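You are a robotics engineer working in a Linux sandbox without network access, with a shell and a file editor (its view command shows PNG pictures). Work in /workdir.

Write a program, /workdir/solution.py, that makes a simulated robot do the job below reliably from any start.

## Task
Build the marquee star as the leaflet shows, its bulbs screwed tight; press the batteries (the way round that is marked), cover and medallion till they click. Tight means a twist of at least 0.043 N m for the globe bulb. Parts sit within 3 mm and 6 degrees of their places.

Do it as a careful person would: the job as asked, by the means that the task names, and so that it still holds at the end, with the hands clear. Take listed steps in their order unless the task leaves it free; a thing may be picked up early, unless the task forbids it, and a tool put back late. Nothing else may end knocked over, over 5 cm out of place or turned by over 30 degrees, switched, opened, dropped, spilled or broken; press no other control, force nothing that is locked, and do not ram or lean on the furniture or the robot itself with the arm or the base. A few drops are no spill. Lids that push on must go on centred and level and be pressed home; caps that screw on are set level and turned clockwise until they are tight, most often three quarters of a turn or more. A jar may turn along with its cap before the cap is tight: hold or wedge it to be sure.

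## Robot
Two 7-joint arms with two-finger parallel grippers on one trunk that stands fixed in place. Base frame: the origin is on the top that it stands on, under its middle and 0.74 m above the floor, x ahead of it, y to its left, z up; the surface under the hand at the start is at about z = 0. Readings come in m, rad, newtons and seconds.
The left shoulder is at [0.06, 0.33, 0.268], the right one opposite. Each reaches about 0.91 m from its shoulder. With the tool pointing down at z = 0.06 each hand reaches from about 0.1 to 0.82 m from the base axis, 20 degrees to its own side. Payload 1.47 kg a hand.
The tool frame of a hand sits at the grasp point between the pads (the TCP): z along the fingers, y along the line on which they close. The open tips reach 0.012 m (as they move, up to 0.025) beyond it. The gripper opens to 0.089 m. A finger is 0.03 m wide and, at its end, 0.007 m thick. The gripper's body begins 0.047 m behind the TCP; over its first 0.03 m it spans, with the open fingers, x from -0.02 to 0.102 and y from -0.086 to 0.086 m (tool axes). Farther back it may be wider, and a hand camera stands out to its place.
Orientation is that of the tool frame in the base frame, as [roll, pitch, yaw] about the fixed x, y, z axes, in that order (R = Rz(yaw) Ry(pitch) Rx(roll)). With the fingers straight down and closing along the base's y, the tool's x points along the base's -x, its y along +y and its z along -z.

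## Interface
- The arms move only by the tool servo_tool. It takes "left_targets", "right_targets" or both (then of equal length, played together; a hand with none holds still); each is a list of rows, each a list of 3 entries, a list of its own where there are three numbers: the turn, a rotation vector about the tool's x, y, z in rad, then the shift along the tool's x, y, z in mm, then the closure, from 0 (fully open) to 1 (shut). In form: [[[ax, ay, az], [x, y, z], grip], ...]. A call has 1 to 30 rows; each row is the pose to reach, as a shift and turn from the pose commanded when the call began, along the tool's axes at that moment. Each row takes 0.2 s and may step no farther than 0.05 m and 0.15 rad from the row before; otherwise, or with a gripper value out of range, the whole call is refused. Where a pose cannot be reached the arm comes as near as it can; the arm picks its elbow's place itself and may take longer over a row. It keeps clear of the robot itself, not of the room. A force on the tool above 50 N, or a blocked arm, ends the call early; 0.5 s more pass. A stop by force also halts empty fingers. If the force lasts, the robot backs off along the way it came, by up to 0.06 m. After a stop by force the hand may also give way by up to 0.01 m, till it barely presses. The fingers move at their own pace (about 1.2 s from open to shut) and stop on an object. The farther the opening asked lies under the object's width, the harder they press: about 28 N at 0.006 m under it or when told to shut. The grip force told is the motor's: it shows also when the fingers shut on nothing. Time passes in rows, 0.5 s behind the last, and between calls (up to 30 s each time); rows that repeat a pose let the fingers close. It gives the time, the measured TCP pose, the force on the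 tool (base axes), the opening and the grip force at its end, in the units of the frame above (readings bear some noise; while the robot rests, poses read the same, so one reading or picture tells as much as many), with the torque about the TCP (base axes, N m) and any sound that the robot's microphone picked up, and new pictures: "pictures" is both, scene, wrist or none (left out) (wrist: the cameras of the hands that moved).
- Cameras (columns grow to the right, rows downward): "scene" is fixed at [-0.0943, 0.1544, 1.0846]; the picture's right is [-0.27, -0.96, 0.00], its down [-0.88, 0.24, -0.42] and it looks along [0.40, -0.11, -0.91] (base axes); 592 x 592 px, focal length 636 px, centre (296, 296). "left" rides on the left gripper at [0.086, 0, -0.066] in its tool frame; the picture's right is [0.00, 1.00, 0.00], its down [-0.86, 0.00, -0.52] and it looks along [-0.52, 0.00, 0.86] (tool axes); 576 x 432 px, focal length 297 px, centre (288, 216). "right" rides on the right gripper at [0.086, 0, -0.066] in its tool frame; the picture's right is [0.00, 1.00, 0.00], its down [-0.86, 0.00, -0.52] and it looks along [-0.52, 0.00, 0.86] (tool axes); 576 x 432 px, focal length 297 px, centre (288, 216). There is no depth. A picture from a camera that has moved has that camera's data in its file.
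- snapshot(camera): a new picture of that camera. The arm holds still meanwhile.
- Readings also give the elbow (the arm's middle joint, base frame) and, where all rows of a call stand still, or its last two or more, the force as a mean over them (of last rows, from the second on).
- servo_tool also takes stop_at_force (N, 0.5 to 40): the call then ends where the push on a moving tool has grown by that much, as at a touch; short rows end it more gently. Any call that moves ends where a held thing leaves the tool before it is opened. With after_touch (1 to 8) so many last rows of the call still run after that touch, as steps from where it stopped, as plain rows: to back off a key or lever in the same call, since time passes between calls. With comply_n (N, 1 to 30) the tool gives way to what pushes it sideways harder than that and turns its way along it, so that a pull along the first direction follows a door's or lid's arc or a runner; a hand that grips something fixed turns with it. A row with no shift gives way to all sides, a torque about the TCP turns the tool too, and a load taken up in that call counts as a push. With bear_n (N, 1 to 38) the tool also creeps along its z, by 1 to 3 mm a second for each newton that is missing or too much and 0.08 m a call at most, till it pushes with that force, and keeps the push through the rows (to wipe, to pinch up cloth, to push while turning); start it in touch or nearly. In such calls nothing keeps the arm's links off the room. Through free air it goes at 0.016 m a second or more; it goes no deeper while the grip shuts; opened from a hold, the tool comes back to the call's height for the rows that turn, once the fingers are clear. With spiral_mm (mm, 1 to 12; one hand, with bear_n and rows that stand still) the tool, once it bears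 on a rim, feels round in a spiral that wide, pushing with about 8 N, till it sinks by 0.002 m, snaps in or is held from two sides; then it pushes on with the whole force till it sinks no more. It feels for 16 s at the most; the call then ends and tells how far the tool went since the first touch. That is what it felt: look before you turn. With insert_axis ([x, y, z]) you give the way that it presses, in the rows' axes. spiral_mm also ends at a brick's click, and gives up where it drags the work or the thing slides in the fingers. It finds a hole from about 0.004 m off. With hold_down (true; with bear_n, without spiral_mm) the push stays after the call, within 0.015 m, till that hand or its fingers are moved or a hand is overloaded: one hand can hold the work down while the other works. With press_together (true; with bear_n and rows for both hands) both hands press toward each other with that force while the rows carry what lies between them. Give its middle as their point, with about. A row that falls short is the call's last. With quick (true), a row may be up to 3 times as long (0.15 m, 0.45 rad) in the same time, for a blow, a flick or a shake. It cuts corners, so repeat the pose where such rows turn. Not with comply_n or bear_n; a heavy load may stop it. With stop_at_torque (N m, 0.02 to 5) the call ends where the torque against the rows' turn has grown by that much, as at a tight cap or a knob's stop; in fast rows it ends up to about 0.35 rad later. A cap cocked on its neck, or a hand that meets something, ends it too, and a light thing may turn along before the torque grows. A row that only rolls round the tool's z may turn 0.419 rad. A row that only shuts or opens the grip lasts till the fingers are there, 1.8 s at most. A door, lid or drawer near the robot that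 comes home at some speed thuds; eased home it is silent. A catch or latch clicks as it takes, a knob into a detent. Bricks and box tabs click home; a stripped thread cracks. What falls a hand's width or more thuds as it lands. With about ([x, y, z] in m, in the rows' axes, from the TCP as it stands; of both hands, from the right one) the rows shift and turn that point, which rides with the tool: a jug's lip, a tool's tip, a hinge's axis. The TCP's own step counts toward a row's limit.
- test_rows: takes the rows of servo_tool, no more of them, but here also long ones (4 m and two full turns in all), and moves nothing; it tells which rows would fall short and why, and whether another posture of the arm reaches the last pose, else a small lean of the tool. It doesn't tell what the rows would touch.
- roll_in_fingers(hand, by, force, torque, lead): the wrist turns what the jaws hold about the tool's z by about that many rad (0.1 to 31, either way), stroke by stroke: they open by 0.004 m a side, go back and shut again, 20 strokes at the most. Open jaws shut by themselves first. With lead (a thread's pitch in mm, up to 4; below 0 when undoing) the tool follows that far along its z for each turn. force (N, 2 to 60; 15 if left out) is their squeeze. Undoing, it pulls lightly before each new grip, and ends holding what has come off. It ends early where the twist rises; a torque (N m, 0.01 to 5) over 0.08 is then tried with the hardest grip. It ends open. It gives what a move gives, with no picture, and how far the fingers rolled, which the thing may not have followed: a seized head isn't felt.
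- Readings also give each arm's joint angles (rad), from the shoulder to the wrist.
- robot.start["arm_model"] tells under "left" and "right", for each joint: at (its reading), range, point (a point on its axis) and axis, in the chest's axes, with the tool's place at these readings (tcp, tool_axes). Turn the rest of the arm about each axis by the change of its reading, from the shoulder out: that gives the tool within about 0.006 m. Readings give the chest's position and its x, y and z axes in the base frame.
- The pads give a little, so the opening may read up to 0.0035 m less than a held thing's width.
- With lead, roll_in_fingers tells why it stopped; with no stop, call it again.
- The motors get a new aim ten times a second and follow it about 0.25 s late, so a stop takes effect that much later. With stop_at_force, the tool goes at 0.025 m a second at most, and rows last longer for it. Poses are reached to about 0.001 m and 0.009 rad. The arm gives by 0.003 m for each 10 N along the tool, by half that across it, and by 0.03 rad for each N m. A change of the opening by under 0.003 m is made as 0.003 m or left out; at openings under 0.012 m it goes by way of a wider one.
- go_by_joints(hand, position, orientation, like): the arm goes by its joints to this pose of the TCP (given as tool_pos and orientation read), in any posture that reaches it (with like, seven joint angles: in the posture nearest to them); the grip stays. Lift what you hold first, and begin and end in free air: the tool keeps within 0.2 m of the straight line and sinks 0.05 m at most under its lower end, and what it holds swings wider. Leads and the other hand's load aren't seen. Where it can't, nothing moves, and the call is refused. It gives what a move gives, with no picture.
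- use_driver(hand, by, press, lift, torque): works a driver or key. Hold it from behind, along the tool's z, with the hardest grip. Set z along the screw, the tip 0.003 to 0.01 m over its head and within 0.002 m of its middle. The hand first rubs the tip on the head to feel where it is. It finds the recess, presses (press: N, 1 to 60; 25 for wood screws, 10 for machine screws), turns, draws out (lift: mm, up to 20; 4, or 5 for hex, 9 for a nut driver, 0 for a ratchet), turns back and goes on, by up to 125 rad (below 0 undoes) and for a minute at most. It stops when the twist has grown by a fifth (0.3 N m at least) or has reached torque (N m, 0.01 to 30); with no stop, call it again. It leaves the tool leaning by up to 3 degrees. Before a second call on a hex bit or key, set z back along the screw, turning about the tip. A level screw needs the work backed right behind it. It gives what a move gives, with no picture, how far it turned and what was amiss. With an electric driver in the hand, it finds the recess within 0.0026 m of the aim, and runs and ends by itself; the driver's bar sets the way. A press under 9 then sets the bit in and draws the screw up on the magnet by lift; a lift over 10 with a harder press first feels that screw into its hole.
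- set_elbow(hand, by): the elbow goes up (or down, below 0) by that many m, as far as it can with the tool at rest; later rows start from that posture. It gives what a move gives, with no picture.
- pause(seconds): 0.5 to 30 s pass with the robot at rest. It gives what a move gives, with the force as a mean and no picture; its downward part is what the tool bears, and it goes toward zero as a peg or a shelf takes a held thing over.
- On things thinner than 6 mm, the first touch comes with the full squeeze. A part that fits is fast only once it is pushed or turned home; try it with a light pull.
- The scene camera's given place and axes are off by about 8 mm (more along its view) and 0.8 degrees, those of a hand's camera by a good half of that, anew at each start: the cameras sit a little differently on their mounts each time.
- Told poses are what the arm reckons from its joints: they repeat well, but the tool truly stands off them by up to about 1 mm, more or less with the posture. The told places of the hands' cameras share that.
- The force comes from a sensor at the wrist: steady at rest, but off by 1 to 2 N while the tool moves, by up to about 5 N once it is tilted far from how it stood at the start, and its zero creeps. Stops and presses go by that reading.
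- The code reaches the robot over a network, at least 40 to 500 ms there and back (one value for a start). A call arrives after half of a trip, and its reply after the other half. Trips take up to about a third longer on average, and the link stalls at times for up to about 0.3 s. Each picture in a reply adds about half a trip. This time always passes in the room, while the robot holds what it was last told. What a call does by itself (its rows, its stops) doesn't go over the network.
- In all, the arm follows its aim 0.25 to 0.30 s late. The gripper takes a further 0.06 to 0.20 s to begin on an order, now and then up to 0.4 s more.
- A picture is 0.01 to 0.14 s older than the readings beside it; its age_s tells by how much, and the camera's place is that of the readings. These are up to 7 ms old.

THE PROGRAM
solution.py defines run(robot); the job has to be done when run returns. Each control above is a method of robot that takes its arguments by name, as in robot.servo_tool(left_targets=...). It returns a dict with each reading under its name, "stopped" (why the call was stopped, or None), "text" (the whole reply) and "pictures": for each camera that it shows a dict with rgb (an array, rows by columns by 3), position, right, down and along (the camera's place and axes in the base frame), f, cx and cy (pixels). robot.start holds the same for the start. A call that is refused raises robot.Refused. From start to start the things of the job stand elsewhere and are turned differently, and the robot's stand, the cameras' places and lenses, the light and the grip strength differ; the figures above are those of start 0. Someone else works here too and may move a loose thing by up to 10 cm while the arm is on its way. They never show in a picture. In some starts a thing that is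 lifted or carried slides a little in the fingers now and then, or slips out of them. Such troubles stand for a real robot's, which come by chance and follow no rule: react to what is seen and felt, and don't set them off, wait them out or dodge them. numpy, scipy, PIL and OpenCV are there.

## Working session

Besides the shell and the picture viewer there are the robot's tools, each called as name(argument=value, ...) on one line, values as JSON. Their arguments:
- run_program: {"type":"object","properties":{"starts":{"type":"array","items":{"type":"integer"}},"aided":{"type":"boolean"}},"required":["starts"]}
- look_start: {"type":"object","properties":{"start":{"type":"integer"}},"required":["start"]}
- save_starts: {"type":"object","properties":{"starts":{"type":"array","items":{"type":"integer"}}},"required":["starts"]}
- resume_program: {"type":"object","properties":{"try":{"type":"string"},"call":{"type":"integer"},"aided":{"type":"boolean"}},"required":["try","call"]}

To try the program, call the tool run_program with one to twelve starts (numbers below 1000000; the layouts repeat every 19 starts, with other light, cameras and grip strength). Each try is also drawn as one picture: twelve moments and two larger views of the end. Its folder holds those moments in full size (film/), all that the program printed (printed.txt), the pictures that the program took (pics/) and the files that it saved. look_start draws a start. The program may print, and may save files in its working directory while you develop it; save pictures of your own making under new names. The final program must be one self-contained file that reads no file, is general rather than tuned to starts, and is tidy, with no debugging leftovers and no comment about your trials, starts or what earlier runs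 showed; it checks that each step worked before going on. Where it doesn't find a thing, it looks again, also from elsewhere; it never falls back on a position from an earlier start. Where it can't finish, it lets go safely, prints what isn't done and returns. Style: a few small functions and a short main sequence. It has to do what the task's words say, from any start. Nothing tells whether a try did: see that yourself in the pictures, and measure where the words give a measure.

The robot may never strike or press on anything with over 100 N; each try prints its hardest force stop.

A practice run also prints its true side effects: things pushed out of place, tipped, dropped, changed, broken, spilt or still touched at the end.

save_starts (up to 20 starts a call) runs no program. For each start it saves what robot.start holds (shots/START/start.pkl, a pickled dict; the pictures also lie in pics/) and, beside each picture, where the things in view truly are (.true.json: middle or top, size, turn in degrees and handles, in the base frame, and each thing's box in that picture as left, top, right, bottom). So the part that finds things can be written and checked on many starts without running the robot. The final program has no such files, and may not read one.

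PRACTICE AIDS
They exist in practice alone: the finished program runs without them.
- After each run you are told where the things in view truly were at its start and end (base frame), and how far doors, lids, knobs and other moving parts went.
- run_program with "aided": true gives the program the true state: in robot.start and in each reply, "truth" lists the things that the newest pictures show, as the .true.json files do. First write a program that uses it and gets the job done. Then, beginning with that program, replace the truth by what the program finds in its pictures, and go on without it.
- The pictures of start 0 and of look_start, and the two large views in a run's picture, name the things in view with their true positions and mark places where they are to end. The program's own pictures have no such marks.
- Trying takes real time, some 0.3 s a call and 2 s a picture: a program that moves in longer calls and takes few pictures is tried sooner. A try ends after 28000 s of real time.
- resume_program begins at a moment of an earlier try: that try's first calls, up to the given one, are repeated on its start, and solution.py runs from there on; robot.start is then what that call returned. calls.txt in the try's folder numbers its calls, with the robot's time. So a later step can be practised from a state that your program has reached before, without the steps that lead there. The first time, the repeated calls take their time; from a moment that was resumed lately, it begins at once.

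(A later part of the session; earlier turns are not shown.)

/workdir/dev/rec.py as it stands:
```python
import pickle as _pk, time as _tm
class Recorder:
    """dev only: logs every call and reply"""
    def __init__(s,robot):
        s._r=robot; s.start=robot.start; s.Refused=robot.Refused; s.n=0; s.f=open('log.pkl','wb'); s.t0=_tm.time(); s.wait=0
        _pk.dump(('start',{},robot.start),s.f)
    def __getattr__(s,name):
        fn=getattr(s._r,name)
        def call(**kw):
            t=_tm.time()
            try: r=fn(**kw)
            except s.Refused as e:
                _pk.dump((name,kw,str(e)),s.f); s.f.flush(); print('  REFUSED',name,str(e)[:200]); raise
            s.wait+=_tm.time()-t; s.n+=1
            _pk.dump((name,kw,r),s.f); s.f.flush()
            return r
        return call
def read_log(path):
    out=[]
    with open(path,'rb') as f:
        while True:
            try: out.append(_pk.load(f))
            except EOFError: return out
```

run_program(starts=[0,1,2,3,4,5,6,7], aided=true)

```text
start 0: the program ran to its end; ended at 538 s after 315 calls; force stops 0; side effects: none; picture: runs/013_start0/film.png
truly, at the start (base frame, m): star shell middle [0.345, 0.17, 0.021], turned -90.0 degrees; star face middle [0.335, 0.465, 0.01], turned -175.0 degrees; battery middle [0.171, -0.027, 0.011], turned -110.0 degrees; battery middle [0.215, -0.043, 0.011], turned 70.0 degrees; battery cover middle [0.249, -0.186, 0.008], turned 22.0 degrees; globe bulb middle [0.477, -0.29, 0.016], turned -126.0 degrees; globe bulb middle [0.108, -0.165, 0.016], turned -127.0 degrees; globe bulb middle [0.29, -0.367, 0.016], turned -95.0 degrees; globe bulb middle [0.381, 0.025, 0.022], turned 111.0 degrees; globe bulb middle [0.175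, -0.326, 0.016], turned -114.0 degrees; medallion middle [0.597, -0.133, 0.013], turned 59.0 degrees; leaflet middle [0.632, 0.203, 0.133], turned -83.0 degrees; bulb holder middle [0.382, -0.105, 0.01], turned -90.0 degrees; battery rest middle [0.193, -0.035, 0.004], turned -110.0 degrees
truly, at the end (base frame, m): star shell middle [0.345, 0.171, 0.021], turned -90.0 degrees; star face middle [0.344, 0.171, 0.038], turned -90.0 degrees; globe bulb middle [0.477, -0.29, 0.016], turned -126.0 degrees; globe bulb middle [0.12, 0.09, 0.03], turned 99.0 degrees; globe bulb middle [0.29, -0.367, 0.016], turned -95.0 degrees; globe bulb middle [0.381, 0.026, 0.022], turned 111.0 degrees; globe bulb middle [0.175, -0.326, 0.016], turned -114.0 degrees; medallion middle [0.597, -0.133, 0.013], turned 59.0 degrees; battery rest middle [0.191, -0.035, 0.004], turned -112.0 degrees; bulb holder middle [0.382, -0.105, 0.01], turned -90.0 degrees
Setback: can't line the bulb up
Setback: the bulb is not where it was
Not done: bulb, bulb, bulb, bulb, bulb, medallion

start 1: the program crashed; ended at 993 s after 570 calls; force stops 0; side effects: st bulb3 is still touched; picture: runs/013_start1/film.png
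truly, at the start (base frame, m): star shell middle [0.296, -0.151, 0.021], turned -91.0 degrees; star face middle [0.213, 0.129, 0.01], turned -97.0 degrees; battery middle [0.218, -0.355, 0.011], turned -88.0 degrees; battery middle [0.264, -0.353, 0.011], turned 92.0 degrees; battery cover middle [0.207, -0.472, 0.008], turned -132.0 degrees; globe bulb middle [0.498, -0.33, 0.016], turned -107.0 degrees; globe bulb middle [0.214, -0.641, 0.016], turned -72.0 degrees; globe bulb middle [0.522, -0.465, 0.016], turned 122.0 degrees; globe bulb middle [0.412, -0.372, 0.036], turned -90.0 degrees; globe bulb middle [0.517, -0.41, 0.016], turned -157.0 degrees; medallion middle [0.324, -0.552, 0.013], turned 28.0 degrees; leaflet middle [0.555, -0.021, 0.133], turned -87.0 degrees; bulb holder middle [0.382, -0.405, 0.01], turned -90.0 degrees; battery rest middle [0.241, -0.354, 0.004], turned -88.0 degrees; zero-shaped numeral middle [0.25, -1.057, 0.008], turned -85.0 degrees
truly, at the end (base frame, m): star shell middle [0.372, -0.028, 0.043], turned -100.0 degrees; star face middle [0.363, -0.018, 0.06], turned -28.0 degrees; globe bulb middle [0.498, -0.33, 0.016], turned -107.0 degrees; globe bulb middle [0.427, 0.218, 0.016], turned 16.0 degrees; globe bulb middle [0.391, 0.032, 0.085], turned -177.0 degrees; globe bulb middle [0.517, -0.41, 0.016], turned -157.0 degrees; medallion middle [0.324, -0.552, 0.013], turned 28.0 degrees; leaflet middle [0.591, -0.016, 0.133], turned -86.0 degrees; battery rest middle [0.241, -0.354, 0.004], turned -88.0 degrees; bulb holder middle [0.382, -0.405, 0.01], turned -90.0 degrees
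Setback: can't line the battery up
  REFUSED go_by_joints it found no way there; nothing moved
  REFUSED go_by_joints it found no way there; nothing moved
Setback: the right arm can't get there
Setback: can't line the bulb up
Setback: the right hand did not get there: stopped in row 8 (right hand): the force on the tool changed by as much as was asked; the commanded pose now lies on the row's line, as far along as the tool got
Traceback (most recent call last):
  File "solution.py", line 1551, in run
    try: _run(r)
         ~~~~^^^
  File "solution.py", line 1487, in run
    clear_hands(world)
    ~~~~~~~~~~~^^^^^^^
  File "solution.py", line 1518, in g
    try: r=f(*a,**k)
           ~^^^^^^^^
  File "solution.py", line 1463, in clear_hands
    set_down(world, arm, free_spots(world, arm.load, as_it_is(arm.load)))
    ~~~~~~~~^^^^^^^^^^^^^^^^^^^^^^^^^^^^^^^^^^^^^^^^^^^^^^^^^^^^^^^^^^^^^
  File "solution.py", line 1303, in set_down
    lower(arm, spots[travel_to_best(world, arm, tools, seat_costs(world, arm, arm.load, tools), HOVER)])
    ~~~~~^^^^^^^^^^^^^^^^^^^^^^^^^^^^^^^^^^^^^^^^^^^^^^^^^^^^^^^^^^^^^^^^^^^^^^^^^^^^^^^^^^^^^^^^^^^^^^^
  File "solution.py", line 1518, in g
    try: r=f(*a,**k)
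           ~^^^^^^^^
  File "solution.py", line 1262, in lower
    arm.reach(shift(z=0.015) @ tool, pace=0.005, stop_at_force=3)
    ~~~~~~~~~^^^^^^^^^^^^^^^^^^^^^^^^^^^^^^^^^^^^^^^^^^^^^^^^^^^^
  File "solution.py", line 298, in reach
    raise Setback(f"the {self.name} hand did not get there: {stopped}")
<run_path>.Setback: the right hand did not get there: stopped in row 5 (right hand): the force on the tool changed by as much as was asked; the commanded pose now lies on the row's line, as far along as the tool got

start 2: the program crashed; ended at 691 s after 418 calls; force stops 0; side effects: st bulb3 is still touched; picture: runs/013_start2/film.png
truly, at the start (base frame, m): star shell middle [0.292, 0.251, 0.021], turned 9.0 degrees; star face middle [0.233, 0.551, 0.01], turned -164.0 degrees; battery middle [0.178, 0.024, 0.011], turned -81.0 degrees; battery middle [0.223, 0.031, 0.011], turned 99.0 degrees; battery cover middle [0.204, -0.095, 0.008], turned -33.0 degrees; globe bulb middle [0.211, -0.189, 0.016], turned -31.0 degrees; globe bulb middle [0.027, 0.133, 0.016], turned 129.0 degrees; globe bulb middle [0.322, -0.278, 0.016], turned 3.0 degrees; globe bulb middle [0.445, -0.11, 0.016], turned -74.0 degrees; globe bulb middle [0.083, -0.183, 0.016], turned 95.0 degrees; medallion middle [0.098, -0.11, 0.013], turned 156.0 degrees; bulb holder middle [0.332, -0.055, 0.01], turned -90.0 degrees; leaflet middle [0.588, 0.318, 0.133], turned -88.0 degrees; battery rest middle [0.201, 0.028, 0.004], turned -81.0 degrees
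truly, at the end (base frame, m): star shell middle [0.426, 0.049, 0.047], turned 75.0 degrees; star face middle [0.429, 0.04, 0.066], turned 149.0 degrees; globe bulb middle [0.492, -0.032, 0.016], turned 45.0 degrees; globe bulb middle [0.027, 0.133, 0.016], turned 129.0 degrees; globe bulb middle [0.322, -0.278, 0.016], turned 3.0 degrees; globe bulb middle [0.481, -0.002, 0.094], turned -123.0 degrees; globe bulb middle [0.083, -0.183, 0.016], turned 95.0 degrees; medallion middle [0.098, -0.11, 0.013], turned 156.0 degrees; bulb holder middle [0.332, -0.055, 0.01], turned -90.0 degrees; battery rest middle [0.2, 0.027, 0.004], turned -81.0 degrees; leaflet middle [0.612, 0.314, 0.133], turned -82.0 degrees
Setback: can't line the bulb up
Setback: the shell is not where it was
Traceback (most recent call last):
  File "solution.py", line 1551, in run
    try: _run(r)
         ~~~~^^^
  File "solution.py", line 1487, in run
    clear_hands(world)
    ~~~~~~~~~~~^^^^^^^
  File "solution.py", line 1518, in g
    try: r=f(*a,**k)
           ~^^^^^^^^
  File "solution.py", line 1463, in clear_hands
    set_down(world, arm, free_spots(world, arm.load, as_it_is(arm.load)))
    ~~~~~~~~^^^^^^^^^^^^^^^^^^^^^^^^^^^^^^^^^^^^^^^^^^^^^^^^^^^^^^^^^^^^^
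  File "solution.py", line 1303, in set_down
    lower(arm, spots[travel_to_best(world, arm, tools, seat_costs(world, arm, arm.load, tools), HOVER)])
    ~~~~~^^^^^^^^^^^^^^^^^^^^^^^^^^^^^^^^^^^^^^^^^^^^^^^^^^^^^^^^^^^^^^^^^^^^^^^^^^^^^^^^^^^^^^^^^^^^^^^
  File "solution.py", line 1518, in g
    try: r=f(*a,**k)
           ~^^^^^^^^
  File "solution.py", line 1262, in lower
    arm.reach(shift(z=0.015) @ tool, pace=0.005, stop_at_force=3)
    ~~~~~~~~~^^^^^^^^^^^^^^^^^^^^^^^^^^^^^^^^^^^^^^^^^^^^^^^^^^^^
  File "solution.py", line 298, in reach
    raise Setback(f"the {self.name} hand did not get there: {stopped}")
<run_path>.Setback: the right hand did not get there: stopped in row 4 (right hand): the force on the tool changed by as much as was asked; the commanded pose now lies on the row's line, as far along as the tool got

start 3: the program crashed; ended at 491 s after 346 calls; force stops 0; side effects: st face is still touched; picture: runs/013_start3/film.png
truly, at the start (base frame, m): star shell middle [0.521, 0.087, 0.021], turned -77.0 degrees; star face middle [0.826, -0.015, 0.01], turned 0.0 degrees; battery middle [0.271, 0.076, 0.011], turned 177.0 degrees; battery middle [0.268, 0.03, 0.011], turned -3.0 degrees; battery cover middle [0.148, 0.173, 0.008], turned -80.0 degrees; globe bulb middle [0.031, 0.118, 0.016], turned -120.0 degrees; globe bulb middle [0.324, 0.187, 0.016], turned -87.0 degrees; globe bulb middle [0.192, 0.001, 0.022], turned 94.0 degrees; globe bulb middle [0.441, -0.111, 0.016], turned 178.0 degrees; globe bulb middle [0.279, -0.214, 0.016], turned -74.0 degrees; medallion middle [0.188, -0.239, 0.013], turned 67.0 degrees; leaflet middle [0.581, -0.303, 0.133], turned -176.0 degrees; battery rest middle [0.27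, 0.053, 0.004], turned 177.0 degrees; bulb holder middle [0.182, -0.074, 0.01], turned 176.0 degrees
truly, at the end (base frame, m): star shell middle [0.522, 0.089, 0.021], turned -77.0 degrees; star face middle [0.504, 0.097, 0.14], turned -4.0 degrees; battery cover middle [0.509, 0.086, 0.017], turned -77.0 degrees; globe bulb middle [0.031, 0.118, 0.016], turned -120.0 degrees; globe bulb middle [0.324, 0.187, 0.016], turned -87.0 degrees; globe bulb middle [0.192, 0.001, 0.022], turned 94.0 degrees; globe bulb middle [0.441, -0.111, 0.016], turned 178.0 degrees; globe bulb middle [0.279, -0.214, 0.016], turned -74.0 degrees; medallion middle [0.188, -0.239, 0.013], turned 67.0 degrees; battery rest middle [0.27, 0.053, 0.004], turned 177.0 degrees; leaflet middle [0.581, -0.303, 0.133], turned -176.0 degrees; bulb holder middle [0.182, -0.074, 0.01], turned 176.0 degrees
Setback: the cover does not go into its place
  REFUSED go_by_joints it found no way there; nothing moved
Setback: can't make out the face in the fingers
Setback: the right arm can't get there
Traceback (most recent call last):
  File "solution.py", line 1551, in run
    try: _run(r)
         ~~~~^^^
  File "solution.py", line 1487, in run
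    clear_hands(world)
    ~~~~~~~~~~~^^^^^^^
  File "solution.py", line 1518, in g
    try: r=f(*a,**k)
           ~^^^^^^^^
  File "solution.py", line 1463, in clear_hands
    set_down(world, arm, free_spots(world, arm.load, as_it_is(arm.load)))
    ~~~~~~~~^^^^^^^^^^^^^^^^^^^^^^^^^^^^^^^^^^^^^^^^^^^^^^^^^^^^^^^^^^^^^
  File "solution.py", line 1303, in set_down
    lower(arm, spots[travel_to_best(world, arm, tools, seat_costs(world, arm, arm.load, tools), HOVER)])
                     ~~~~~~~~~~~~~~^^^^^^^^^^^^^^^^^^^^^^^^^^^^^^^^^^^^^^^^^^^^^^^^^^^^^^^^^^^^^^^^^^^
  File "solution.py", line 900, in travel_to_best
    raise Setback(f"the {arm.name} arm can't get there")
<run_path>.Setback: the right arm can't get there

start 4: the program crashed; ended at 260 s after 158 calls; force stops 0; side effects: st cell0 is still touched; picture: runs/013_start4/film.png
truly, at the start (base frame, m): star shell middle [0.197, 0.135, 0.021], turned 177.0 degrees; star face middle [0.314, 0.448, 0.01], turned -72.0 degrees; battery middle [0.146, -0.045, 0.011], turned -100.0 degrees; battery middle [0.191, -0.053, 0.011], turned 80.0 degrees; battery cover middle [0.144, -0.162, 0.008], turned -57.0 degrees; globe bulb middle [0.375, 0.048, 0.016], turned 115.0 degrees; globe bulb middle [0.495, -0.269, 0.016], turned -87.0 degrees; globe bulb middle [0.167, -0.283, 0.016], turned 150.0 degrees; globe bulb middle [0.245, -0.076, 0.016], turned 140.0 degrees; globe bulb middle [0.406, -0.338, 0.016], turned 146.0 degrees; medallion middle [0.019, -0.184, 0.013], turned 90.0 degrees; leaflet middle [0.589, 0.049, 0.133], turned -94.0 degrees; bulb holder middle [0.332, -0.155, 0.01], turned -90.0 degrees; battery rest middle [0.168, -0.049, 0.004], turned -100.0 degrees
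truly, at the end (base frame, m): star shell middle [0.198, 0.135, 0.021], turned 178.0 degrees; star face middle [0.314, 0.448, 0.01], turned -72.0 degrees; battery middle [0.139, -0.073, 0.145], turned -107.0 degrees; battery middle [0.198, 0.133, 0.013], turned 177.0 degrees; battery cover middle [0.144, -0.162, 0.008], turned -57.0 degrees; globe bulb middle [0.375, 0.048, 0.016], turned 115.0 degrees; globe bulb middle [0.495, -0.269, 0.016], turned -87.0 degrees; globe bulb middle [0.167, -0.283, 0.016], turned 150.0 degrees; globe bulb middle [0.245, -0.076, 0.016], turned 140.0 degrees; globe bulb middle [0.406, -0.338, 0.016], turned 146.0 degrees; medallion middle [0.019, -0.184, 0.013], turned 90.0 degrees; battery rest middle [0.168, -0.049, 0.004], turned -100.0 degrees; bulb holder middle [0.332, -0.155, 0.01], turned -90.0 degrees
ved
  REFUSED go_by_joints it found no way there; nothing moved
  REFUSED go_by_joints it found no way there; nothing moved
  REFUSED go_by_joints it found no way there; nothing moved
  REFUSED go_by_joints it found no way there; nothing moved
  REFUSED go_by_joints it found no way there; nothing moved
  REFUSED go_by_joints it found no way there; nothing moved
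  REFUSED go_by_joints it found no way there; nothing moved
  REFUSED go_by_joints it found no way there; nothing moved
  REFUSED go_by_joints it found no way there; nothing moved
  REFUSED go_by_joints it found no way there; nothing moved
  REFUSED go_by_joints it found no way there; nothing moved
  REFUSED go_by_joints it found no way there; nothing moved
  REFUSED go_by_joints it found no way there; nothing moved
  REFUSED go_by_joints it found no way there; nothing moved
Setback: the right arm can't get there
  REFUSED go_by_joints it found no way there; nothing moved
  REFUSED go_by_joints it found no way there; nothing moved
  REFUSED go_by_joints it found no way there; nothing moved
  REFUSED go_by_joints it found no way there; nothing moved
  REFUSED go_by_joints it found no way there; nothing moved
  REFUSED go_by_joints it found no way there; nothing moved
  REFUSED go_by_joints it found no way there; nothing moved
  REFUSED go_by_joints it found no way there; nothing moved
Setback: the right arm can't get there
Traceback (most recent call last):
  File "solution.py", line 1551, in run
    try: _run(r)
         ~~~~^^^
  File "solution.py", line 1487, in run
    clear_hands(world)
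    ~~~~~~~~~~~^^^^^^^
  File "solution.py", line 1518, in g
    try: r=f(*a,**k)
           ~^^^^^^^^
  File "solution.py", line 1463, in clear_hands
    set_down(world, arm, free_spots(world, arm.load, as_it_is(arm.load)))
    ~~~~~~~~^^^^^^^^^^^^^^^^^^^^^^^^^^^^^^^^^^^^^^^^^^^^^^^^^^^^^^^^^^^^^
  File "solution.py", line 1303, in set_down
    lower(arm, spots[travel_to_best(world, arm, tools, seat_costs(world, arm, arm.load, tools), HOVER)])
                     ~~~~~~~~~~~~~~^^^^^^^^^^^^^^^^^^^^^^^^^^^^^^^^^^^^^^^^^^^^^^^^^^^^^^^^^^^^^^^^^^^
  File "solution.py", line 900, in travel_to_best
    raise Setback(f"the {arm.name} arm can't get there")
<run_path>.Setback: the right arm can't get there

start 5: the program ran to its end; ended at 292 s after 177 calls; force stops 0; side effects: none; picture: runs/013_start5/film.png
truly, at the start (base frame, m): star shell middle [0.307, 0.229, 0.021], turned -105.0 degrees; star face middle [0.26, 0.598, 0.01], turned -114.0 degrees; battery middle [0.176, -0.024, 0.011], turned -57.0 degrees; battery middle [0.214, 0.002, 0.011], turned 123.0 degrees; battery cover middle [0.057, 0.195, 0.008], turned -103.0 degrees; globe bulb middle [0.337, -0.308, 0.016], turned 17.0 degrees; globe bulb middle [0.431, -0.124, 0.016], turned -134.0 degrees; globe bulb middle [0.456, -0.205, 0.016], turned 63.0 degrees; globe bulb middle [0.192, -0.236, 0.016], turned -85.0 degrees; globe bulb middle [0.108, -0.124, 0.016], turned -158.0 degrees; medallion middle [0.087, -0.009, 0.013], turned -12.0 degrees; leaflet middle [0.582, 0.245, 0.133], turned -87.0 degrees; bulb holder middle [0.332, -0.055, 0.01], turned -90.0 degrees; battery rest middle [0.195, -0.011, 0.004], turned -57.0 degrees
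truly, at the end (base frame, m): star shell middle [0.307, 0.228, 0.021], turned -105.0 degrees; star face middle [0.26, 0.598, 0.01], turned -114.0 degrees; battery middle [0.28, 0.235, 0.013], turned -105.0 degrees; battery middle [0.309, 0.228, 0.013], turned -105.0 degrees; battery cover middle [0.057, 0.195, 0.008], turned -103.0 degrees; globe bulb middle [0.337, -0.308, 0.016], turned 17.0 degrees; globe bulb middle [0.431, -0.124, 0.016], turned -134.0 degrees; globe bulb middle [0.456, -0.205, 0.016], turned 63.0 degrees; globe bulb middle [0.192, -0.236, 0.016], turned -85.0 degrees; globe bulb middle [0.108, -0.124, 0.016], turned -158.0 degrees; medallion middle [0.087, -0.009, 0.013], turned -12.0 degrees
Setback: no hand can take the cover
Setback: no hand can take the cover
Not done: cover, face, bulb, bulb, bulb, bulb, bulb, medallion

start 6: the program crashed; ended at 719 s after 447 calls; force stops 0; side effects: st bulb3 is still touched; picture: runs/013_start6/film.png
truly, at the start (base frame, m): star shell middle [0.348, 0.161, 0.021], turned -90.0 degrees; star face middle [0.291, 0.487, 0.01], turned -176.0 degrees; battery middle [0.163, -0.042, 0.011], turned -95.0 degrees; battery middle [0.209, -0.046, 0.011], turned 85.0 degrees; battery cover middle [0.155, 0.156, 0.008], turned -123.0 degrees; globe bulb middle [0.352, -0.273, 0.017], turned -172.0 degrees; globe bulb middle [0.145, 0.046, 0.016], turned -64.0 degrees; globe bulb middle [0.491, -0.168, 0.016], turned -179.0 degrees; globe bulb middle [0.497, 0.022, 0.017], turned -99.0 degrees; globe bulb middle [0.139, -0.154, 0.016], turned 176.0 degrees; medallion middle [0.531, -0.099, 0.013], turned -16.0 degrees; bulb holder middle [0.382, -0.105, 0.01], turned -90.0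 degrees; leaflet middle [0.636, 0.267, 0.133], turned -92.0 degrees; battery rest middle [0.186, -0.044, 0.004], turned -95.0 degrees
truly, at the end (base frame, m): star shell middle [0.359, 0.137, 0.021], turned -116.0 degrees; star face middle [0.335, 0.14, 0.038], turned 101.0 degrees; globe bulb middle [0.352, -0.273, 0.017], turned -172.0 degrees; globe bulb middle [0.145, 0.046, 0.016], turned -64.0 degrees; globe bulb middle [0.276, 0.129, 0.051], turned 166.0 degrees; globe bulb middle [0.232, -0.145, 0.077], turned -99.0 degrees; globe bulb middle [0.24, -0.151, 0.03], turned 161.0 degrees; medallion middle [0.531, -0.099, 0.013], turned -16.0 degrees; battery rest middle [0.186, -0.044, 0.004], turned -95.0 degrees; bulb holder middle [0.382, -0.105, 0.01], turned -90.0 degrees
Setback: can't line the bulb up
  REFUSED go_by_joints it found no way there; nothing moved
  REFUSED go_by_joints it found no way there; nothing moved
Setback: the right arm can't get there
Traceback (most recent call last):
  File "solution.py", line 1551, in run
    try: _run(r)
         ~~~~^^^
  File "solution.py", line 1487, in run
    clear_hands(world)
    ~~~~~~~~~~~^^^^^^^
  File "solution.py", line 1518, in g
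    try: r=f(*a,**k)
           ~^^^^^^^^
  File "solution.py", line 1463, in clear_hands
    set_down(world, arm, free_spots(world, arm.load, as_it_is(arm.load)))
    ~~~~~~~~^^^^^^^^^^^^^^^^^^^^^^^^^^^^^^^^^^^^^^^^^^^^^^^^^^^^^^^^^^^^^
  File "solution.py", line 1303, in set_down
    lower(arm, spots[travel_to_best(world, arm, tools, seat_costs(world, arm, arm.load, tools), HOVER)])
    ~~~~~^^^^^^^^^^^^^^^^^^^^^^^^^^^^^^^^^^^^^^^^^^^^^^^^^^^^^^^^^^^^^^^^^^^^^^^^^^^^^^^^^^^^^^^^^^^^^^^
  File "solution.py", line 1518, in g
    try: r=f(*a,**k)
           ~^^^^^^^^
  File "solution.py", line 1262, in lower
    arm.reach(shift(z=0.015) @ tool, pace=0.005, stop_at_force=3)
    ~~~~~~~~~^^^^^^^^^^^^^^^^^^^^^^^^^^^^^^^^^^^^^^^^^^^^^^^^^^^^
  File "solution.py", line 298, in reach
    raise Setback(f"the {self.name} hand did not get there: {stopped}")
<run_path>.Setback: the right hand did not get there: stopped in row 4 (right hand): the force on the tool changed by as much as was asked; the commanded pose now lies on the row's line, as far along as the tool got

start 7: the program ran to its end; ended at 294 s after 186 calls; force stops 0; side effects: none; picture: runs/013_start7/film.png
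truly, at the start (base frame, m): star shell middle [0.357, 0.241, 0.021], turned -87.0 degrees; star face middle [0.236, 0.533, 0.01], turned 1.0 degrees; battery middle [0.242, 0.055, 0.011], turned -95.0 degrees; battery middle [0.288, 0.051, 0.011], turned 85.0 degrees; battery cover middle [0.098, 0.056, 0.008], turned -24.0 degrees; globe bulb middle [0.137, 0.185, 0.016], turned -90.0 degrees; globe bulb middle [0.242, -0.072, 0.016], turned -10.0 degrees; globe bulb middle [0.294, -0.228, 0.016], turned -54.0 degrees; globe bulb middle [0.537, -0.046, 0.016], turned -11.0 degrees; globe bulb middle [0.098, -0.074, 0.016], turned 73.0 degrees; medallion middle [0.382, -0.272, 0.013], turned -123.0 degrees; leaflet middle [0.63, 0.23, 0.133], turned -85.0 degrees; bulb holder middle [0.382, -0.055, 0.01], turned -90.0 degrees; battery rest middle [0.265, 0.053, 0.004], turned -95.0 degrees
truly, at the end (base frame, m): star shell middle [0.358, 0.242, 0.021], turned -87.0 degrees; star face middle [0.236, 0.533, 0.01], turned 1.0 degrees; battery middle [0.36, 0.242, 0.013], turned -88.0 degrees; battery middle [0.33, 0.24, 0.013], turned -88.0 degrees; battery cover middle [0.098, 0.056, 0.008], turned -24.0 degrees; globe bulb middle [0.137, 0.185, 0.016], turned -90.0 degrees; globe bulb middle [0.242, -0.072, 0.016], turned -10.0 degrees; globe bulb middle [0.294, -0.228, 0.016], turned -54.0 degrees; globe bulb middle [0.537, -0.046, 0.016], turned -11.0 degrees; globe bulb middle [0.098, -0.074, 0.016], turned 73.0 degrees; medallion middle [0.382, -0.272, 0.013], turned -123.0 degrees
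Setback: no hand can take the cover
Setback: no hand can take the cover
Not done: cover, face, bulb, bulb, bulb, bulb, bulb, medallion
```

```bash
cd /workdir && ls && wc -l src/*.py dev/hooks.py && cat src/a_geometry.py src/b_arm.py
```

```text
dev
pics
runs
shots
solution.py
src
start0
tmp
  135 src/a_geometry.py
  198 src/b_arm.py
  202 src/c_parts.py
  225 src/d_vision.py
  155 src/e_plan.py
  232 src/f_world.py
  185 src/g_handling.py
  156 src/h_job.py
   64 dev/hooks.py
 1552 total
"""Builds the marquee star: batteries, cover, face, five bulbs, medallion.

Lengths are in metres and angles in radians. A pose is a 4 x 4 matrix; most functions take stacks of them.
"""
from dataclasses import dataclass, field, replace

import cv2
import numpy as np
from numpy.linalg import inv, norm
from scipy import ndimage
from scipy.spatial import ConvexHull, KDTree
from scipy.spatial.distance import cdist
from scipy.spatial.transform import Rotation


class Setback(Exception):
    """A step did not work out; it may be tried again."""


# ---------------------------------------------------------------- geometry

def vectors(x=0.0, y=0.0, z=0.0):
    return np.stack(np.broadcast_arrays(x, y, z), -1).astype(float)


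def frame(position=(0, 0, 0), rotvec=(0, 0, 0)):
    position, rotvec = np.broadcast_arrays(np.asarray(position, float), np.asarray(rotvec, float))
    pose = np.zeros(position.shape[:-1] + (4, 4))
    pose[..., :3, :3] = Rotation.from_rotvec(np.array(rotvec).reshape(-1, 3)).as_matrix().reshape(pose[..., :3, :3].shape)
    pose[..., :3, 3] = position
    pose[..., 3, 3] = 1
    return pose


def shift(x=0.0, y=0.0, z=0.0):
    return frame(vectors(x, y, z))


def turn(x=0.0, y=0.0, z=0.0):
    return frame(rotvec=vectors(x, y, z))


def spot(pose):
    return pose[..., :3, 3]


def rotvec(pose):
    return Rotation.from_matrix(pose[..., :3, :3]).as_rotvec()


def heading(pose):
    return np.arctan2(pose[..., 1, 0], pose[..., 0, 0])


def slant(pose):
    """How far the pose's z is from pointing straight down."""
    return np.arccos(np.clip(-pose[..., 2, 2], -1, 1))


def apply(pose, points):
    return points @ np.swapaxes(pose[..., :3, :3], -1, -2) + pose[..., None, :3, 3]


def combine(*stacks):
    """Every product of one pose from each stack."""
    poses = np.eye(4)[None]
    for stack in stacks:
        poses = (poses[:, None] @ np.reshape(stack, (-1, 4, 4))).reshape(-1, 4, 4)
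    return poses


def between(start, goal, count):
    """Poses at even steps on the straight way to the goal."""
    step, parts = inv(start) @ goal, np.arange(1, count + 1)[:, None] / count
    return start @ frame(parts * spot(step), parts * rotvec(step))


def apart(pose, others, lever=0.03):
    """The distance between poses, with a turn counted at the end of a lever."""
    step = inv(pose) @ others
    return np.hypot(norm(spot(step), axis=-1), lever * norm(rotvec(step), axis=-1))


def unit(vector):
    return vector / np.maximum(norm(vector, axis=-1, keepdims=True), 1e-12)


def aimed(pose, direction):
    """The pose, turned the shortest way until its z has that direction."""
    local = direction @ pose[:3, :3]
    return pose @ frame(rotvec=unit(np.cross((0, 0, 1), local)) * np.arccos(np.clip(local[2], -1, 1)))


def level(pose, height):
    return shift(*spot(pose)[:2], height) @ turn(z=heading(pose))


def around(count):
    return np.arange(count) * 2 * np.pi / count


def ring(radius, z, count=24):
    return vectors(radius * np.cos(around(count)), radius * np.sin(around(count)), z)


def star(outer, inner, z):
    return ring(np.array([outer, inner] * 5), z, 10)


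def rectangle(half_x, half_y, z):
    return vectors(half_x * np.array([1, -1, -1, 1]), half_y * np.array([1, 1, -1, -1]), z)


def grid(x, y, z):
    return vectors(*np.meshgrid(x, y, z)).reshape(-1, 3)


def sheet(half_x, half_y, z, step=0.006):
    return grid(*(np.linspace(-half, half, int(2 * half / step) + 2) for half in (half_x, half_y)), z)


def sides(corners, step):
    """Points along a closed polygon, and its direction at each."""
    points, directions = [], []
    for start, end in zip(corners, np.roll(corners, -1, 0)):
        count = max(1, round(norm(end - start) / step))
        points.append(start + np.outer((np.arange(count) + 0.5) / count, end - start))
        directions.append(np.tile(unit(end - start), (count, 1)))
    return np.vstack(points), np.vstack(directions)


def spheres(points, radius=0.0):
    return np.c_[points, np.broadcast_to(radius, len(points))]


# ---------------------------------------------------------------- the robot

FULL_OPENING = 0.0887
DOWN = turn(y=np.pi)
CAMERA = frame((0.086, 0, -0.066), (0, -0.541, 0))
PARKED = np.array([0.45, 0.0, 0, 0.8, 0, 1.2, 0])
LINK_RADII = np.array([.11, .08, .065, .065, .065, .07, .065, .06, .06, .06, .055, .05, .06, .06])
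SELF_MARGIN = np.array([0, 0, 0, 0.02])
POST = np.vstack([spheres(ring(0.035, 0.025, 12) - (0.01, 0, 0), 0.025),
                  spheres(sheet(0.085, 0.012, 0.085, 0.015) - (0.028, 0, 0), 0.022),
                  spheres(np.linspace((-0.015, 0, 0.12), (-0.17, 0, 0.85), 26), 0.035)])


def fingertip(opening):
    """How far the fingertips reach beyond the TCP; the fingers swing on a parallelogram."""
    return np.sqrt(0.055 ** 2 - (opening / 2 - 0.0089) ** 2) - 0.0297


def hand_boxes(opening):
    """The hand as boxes (lowest corner, highest corner) on its +y side; it is symmetric."""
    tip, pad = fingertip(opening), opening / 2
    return np.array([[(-.016, pad, tip - .02), (.016, pad + .008, tip)],
                     [(-.016, pad, tip - .036), (.016, pad + .014, tip - .02)],
                     [(-.018, pad, tip - .049), (.018, pad + .025, tip - .036)],
                     [(-.02, pad, tip - .1), (.02, pad + .04, tip - .049)],
                     [(-.03, -.055, -.077), (.04, .055, -.047)],
                     [(-.045, -.06, -.15), (.045, .06, -.077)],
                     [(0, -.025, -.105), (.105, .025, -.047)]])


def corners(boxes):
    both = np.concatenate([boxes, boxes * (1, -1, 1)])
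    return np.array([grid(*box.T) for box in both])


class Chain:
    """Kinematics of one arm."""

    def __init__(self, model, chest):
        self.zero = np.array(model["at"])
        self.limits = np.array(model["range"])
        self.points = apply(chest, np.array(model["point"]))
        self.axes = unit(np.array(model["axis"])) @ chest[:3, :3].T
        self.crosses = np.cross(np.eye(3), self.axes[:, None])
        self.tool = chest @ frame(model["tcp"], Rotation.from_matrix(np.array(model["tool_axes"]).T).as_rotvec())
        self.shoulder, self.roll_sense = self.points[0], np.sign(self.axes[6] @ self.tool[:3, 2])

    def forward(self, joints):
        """Tool poses, and a point on and the axis of each joint."""
        angles, poses = (joints - self.zero)[..., None, None], np.tile(np.eye(4), (len(joints), 7, 1, 1))
        bends = np.sin(angles) * self.crosses + (1 - np.cos(angles)) * (self.crosses @ self.crosses)
        poses[..., :3, :3] += bends
        poses[..., :3, 3:] = -bends @ self.points[..., None]
        for index in range(1, 7):
            poses[:, index] = poses[:, index - 1] @ poses[:, index]
        points, axes = ((poses[..., :3, :3] @ rays[..., None])[..., 0] for rays in (self.points, self.axes))
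        return poses[:, 6] @ self.tool, points + spot(poses), axes

    def solve(self, poses, seeds):
        """Joint angles near the seeds, and whether they reach the poses."""
        joints, low, high = seeds.copy(), self.limits[:, 0] + 0.06, self.limits[:, 1] - 0.06
        low[3], high[3] = 0.55, 2.98
        for damping in np.geomspace(3e-3, 1e-5, 22):
            tool, points, axes = self.forward(joints)
            error = np.c_[spot(poses) - spot(tool), 0.3 * (poses[:, :3, 2] - tool[:, :3, 2])]
            if abs(error).max(initial=0) < 1e-5:
                break
            jacobian = np.concatenate([np.cross(axes, spot(tool)[:, None] - points),
                                       0.3 * np.cross(axes, tool[:, None, :3, 2])], -1)
            square = jacobian.transpose(0, 2, 1) @ jacobian + damping * np.eye(6)
            step = (jacobian @ np.linalg.solve(square, error[..., None]))[..., 0]
            joints = np.clip(joints + step / np.maximum(1, abs(step).max(1, keepdims=True) / 0.5), low, high)
        roll = heading(inv(tool) @ poses) * self.roll_sense
        joints[:, 6] = (joints[:, 6] + roll + np.pi) % (2 * np.pi) - np.pi
        return joints, (norm(error, axis=1) < 1e-3) & (abs(joints[:, 6]) < high[6])

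    def seeds(self, poses, swivel):
        wrist = spot(poses @ shift(z=-0.25)) - self.shoulder
        joints = np.tile([swivel, -0.3, -swivel, 2.1, 0, 0.9, 0], (len(poses), 1))
        joints[:, 0] += self.axes[0, 2] * np.arctan2(wrist[:, 1], wrist[:, 0])
        return joints

    def strain(self, joints):
        """A cost for postures that are near a joint's end, stretched out or low at the elbow."""
        room = np.minimum(joints - self.limits[:, 0], self.limits[:, 1] - joints)
        room[:, 3] = np.minimum(room[:, 3], joints[:, 3] - 0.55)
        drop = 0.3 - (self.forward(joints)[1][:, 3, 2] - self.shoulder[2])
        return (np.maximum(0, 1 - room / 0.4) ** 2).sum(1) + 0.1 * joints[:, 2] ** 2 + 0.03 * joints[:, 4] ** 2 + drop

    def links(self, joints):
        """Centres of the spheres (LINK_RADII) that hold the links from the shoulder to the flange, and the elbow's sides."""
        tool, points, axes = self.forward(joints)
        knots = np.stack([points[:, 0], points[:, 3], points[:, 5], points[:, 6], spot(tool @ shift(z=-0.19))], 1)
        place = np.array([0, .25, .5, .75, 1, 1.2, 1.4, 1.6, 1.8, 2, 3, 4])
        weights = np.maximum(0, 1 - abs(place[:, None] - np.arange(5)))
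        elbow = points[:, 3:4] + np.array([[-0.075], [0.075]]) * axes[:, 3:4]
        return np.concatenate([weights @ knots, elbow], 1)


class Arm:
    """One arm: its commands and its latest readings."""

    def __init__(self, robot, name):
        self.robot, self.name = robot, name
        chest = frame(robot.start["chest position"],
                      Rotation.from_matrix(np.array(robot.start["chest axes"]).T).as_rotvec())
        self.chain = Chain(robot.start["arm_model"][name], chest)
        column = np.linspace(self.chain.shoulder * (1, 1, 0), self.chain.shoulder, 9)
        self.pedestal = np.vstack([spheres(column, 0.055), spheres(ring(0.06, 0, 16) + column[0], 0.012)])
        self.mount, self.doubt = np.eye(4), 0.008
        self.load, self.gripped, self.hold = None, None, None
        self.barred, self.clicked = [], False
        self.read(robot.start)
        self.aim, self.opening = self.pose, self.width

    def read(self, reply):
        self.reply = reply
        self.pose = frame(reply[self.name + "_tool_pos"],
                          Rotation.from_euler("xyz", reply[self.name + "_orientation"]).as_rotvec())
        self.joints = np.array(reply[self.name + "_joint angles"])
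        self.width = reply[self.name + "_gripper_width"]
        self.twist = reply[self.name + "_wrist_torque"][2]
        self.clicked |= "snap" in str(reply.get("heard"))

    def body(self, joints):
        hand = apply(self.chain.forward(joints[None])[0][0], vectors(z=(-0.13, -0.08, -0.03)))
        return np.vstack([self.pedestal, spheres(self.chain.links(joints[None])[0], LINK_RADII), spheres(hand, 0.1)])

    def rows(self, poses):
        closure = float(np.clip(1 - self.opening / FULL_OPENING, 0, 1))
        return {self.name + "_targets": [[list(rotvec(step)), list(spot(step) * 1000), closure]
                                         for step in inv(self.aim) @ poses]}

    def can_reach(self, goal):
        return "fall short" not in self.robot.test_rows(**self.rows(between(self.aim, goal, 6)))["text"]

    def is_at(self, poses):
        return apart(self.aim, poses, 0.06) < 0.012

    def shuns(self, poses):
        """Whether the poses are like one that the arm could not get to."""
        return np.any([apart(barred, poses, 0.1) < 0.03 for barred in self.barred], 0)

    def play(self, poses, **options):
        """Plays one row for each pose; returns why the rows were stopped, if they were."""
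        self.read(self.robot.servo_tool(**self.rows(poses), **options))
        way = np.vstack([between(start, goal, 10) for start, goal in zip([self.aim, *poses], poses)])
        if "bear_n" in options:
            way = way @ shift(z=spot(inv(way[-1]) @ self.pose)[2])
        self.aim = way[apart(self.pose, way, 0.1).argmin()] if self.reply["stopped"] else way[-1]
        if apart(self.aim, self.pose, 0.15) > 0.005:
            self.aim = self.pose
        return self.reply["stopped"]

    def move(self, goal, pace=0.025, **options):
        step = inv(self.aim) @ goal
        count = max(norm(spot(step)) / pace, norm(rotvec(step)) / 0.12)
        return self.play(between(self.aim, goal, int(np.clip(np.ceil(count), 1, 30))), **options)

    def reach(self, goal, **options):
        stopped = self.move(goal, **options)
        if stopped or apart(goal, self.pose) > 0.004:
            raise Setback(f"the {self.name} hand did not get there: {stopped}")

    def rise(self, height):
        """Goes straight up out of a touch, after which the commanded pose is known only roughly."""
        stopped = self.move(shift(z=height) @ self.aim)
        self.aim = self.pose
        if stopped:
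            raise Setback(f"the {self.name} hand is caught: {stopped}")

    def set_opening(self, opening):
        if opening != self.opening:
            self.opening = opening
            self.play(self.aim[None])

    def swing(self, joints):
        """Goes to the posture by the joints; returns whether the robot found a way."""
        goal = self.chain.forward(joints[None])[0][0]
        try:
            self.read(self.robot.go_by_joints(hand=self.name, position=list(spot(goal)), like=list(joints),
                                              orientation=list(Rotation.from_matrix(goal[:3, :3]).as_euler("xyz"))))
        except self.robot.Refused:
            return False
        self.aim = self.pose if self.reply["stopped"] else goal
        if self.reply["stopped"]:
            raise Setback(f"the {self.name} arm was stopped: {self.reply['stopped']}")
        return True

    def holds(self):
        """Whether the opening is still that of the thing that was picked up."""
        return self.load is not None and abs(self.width - self.load.kind.width) < 0.003

    def check_load(self):
        if not self.holds():
            raise Setback(f"the {self.load.kind.name} has left the fingers")
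```

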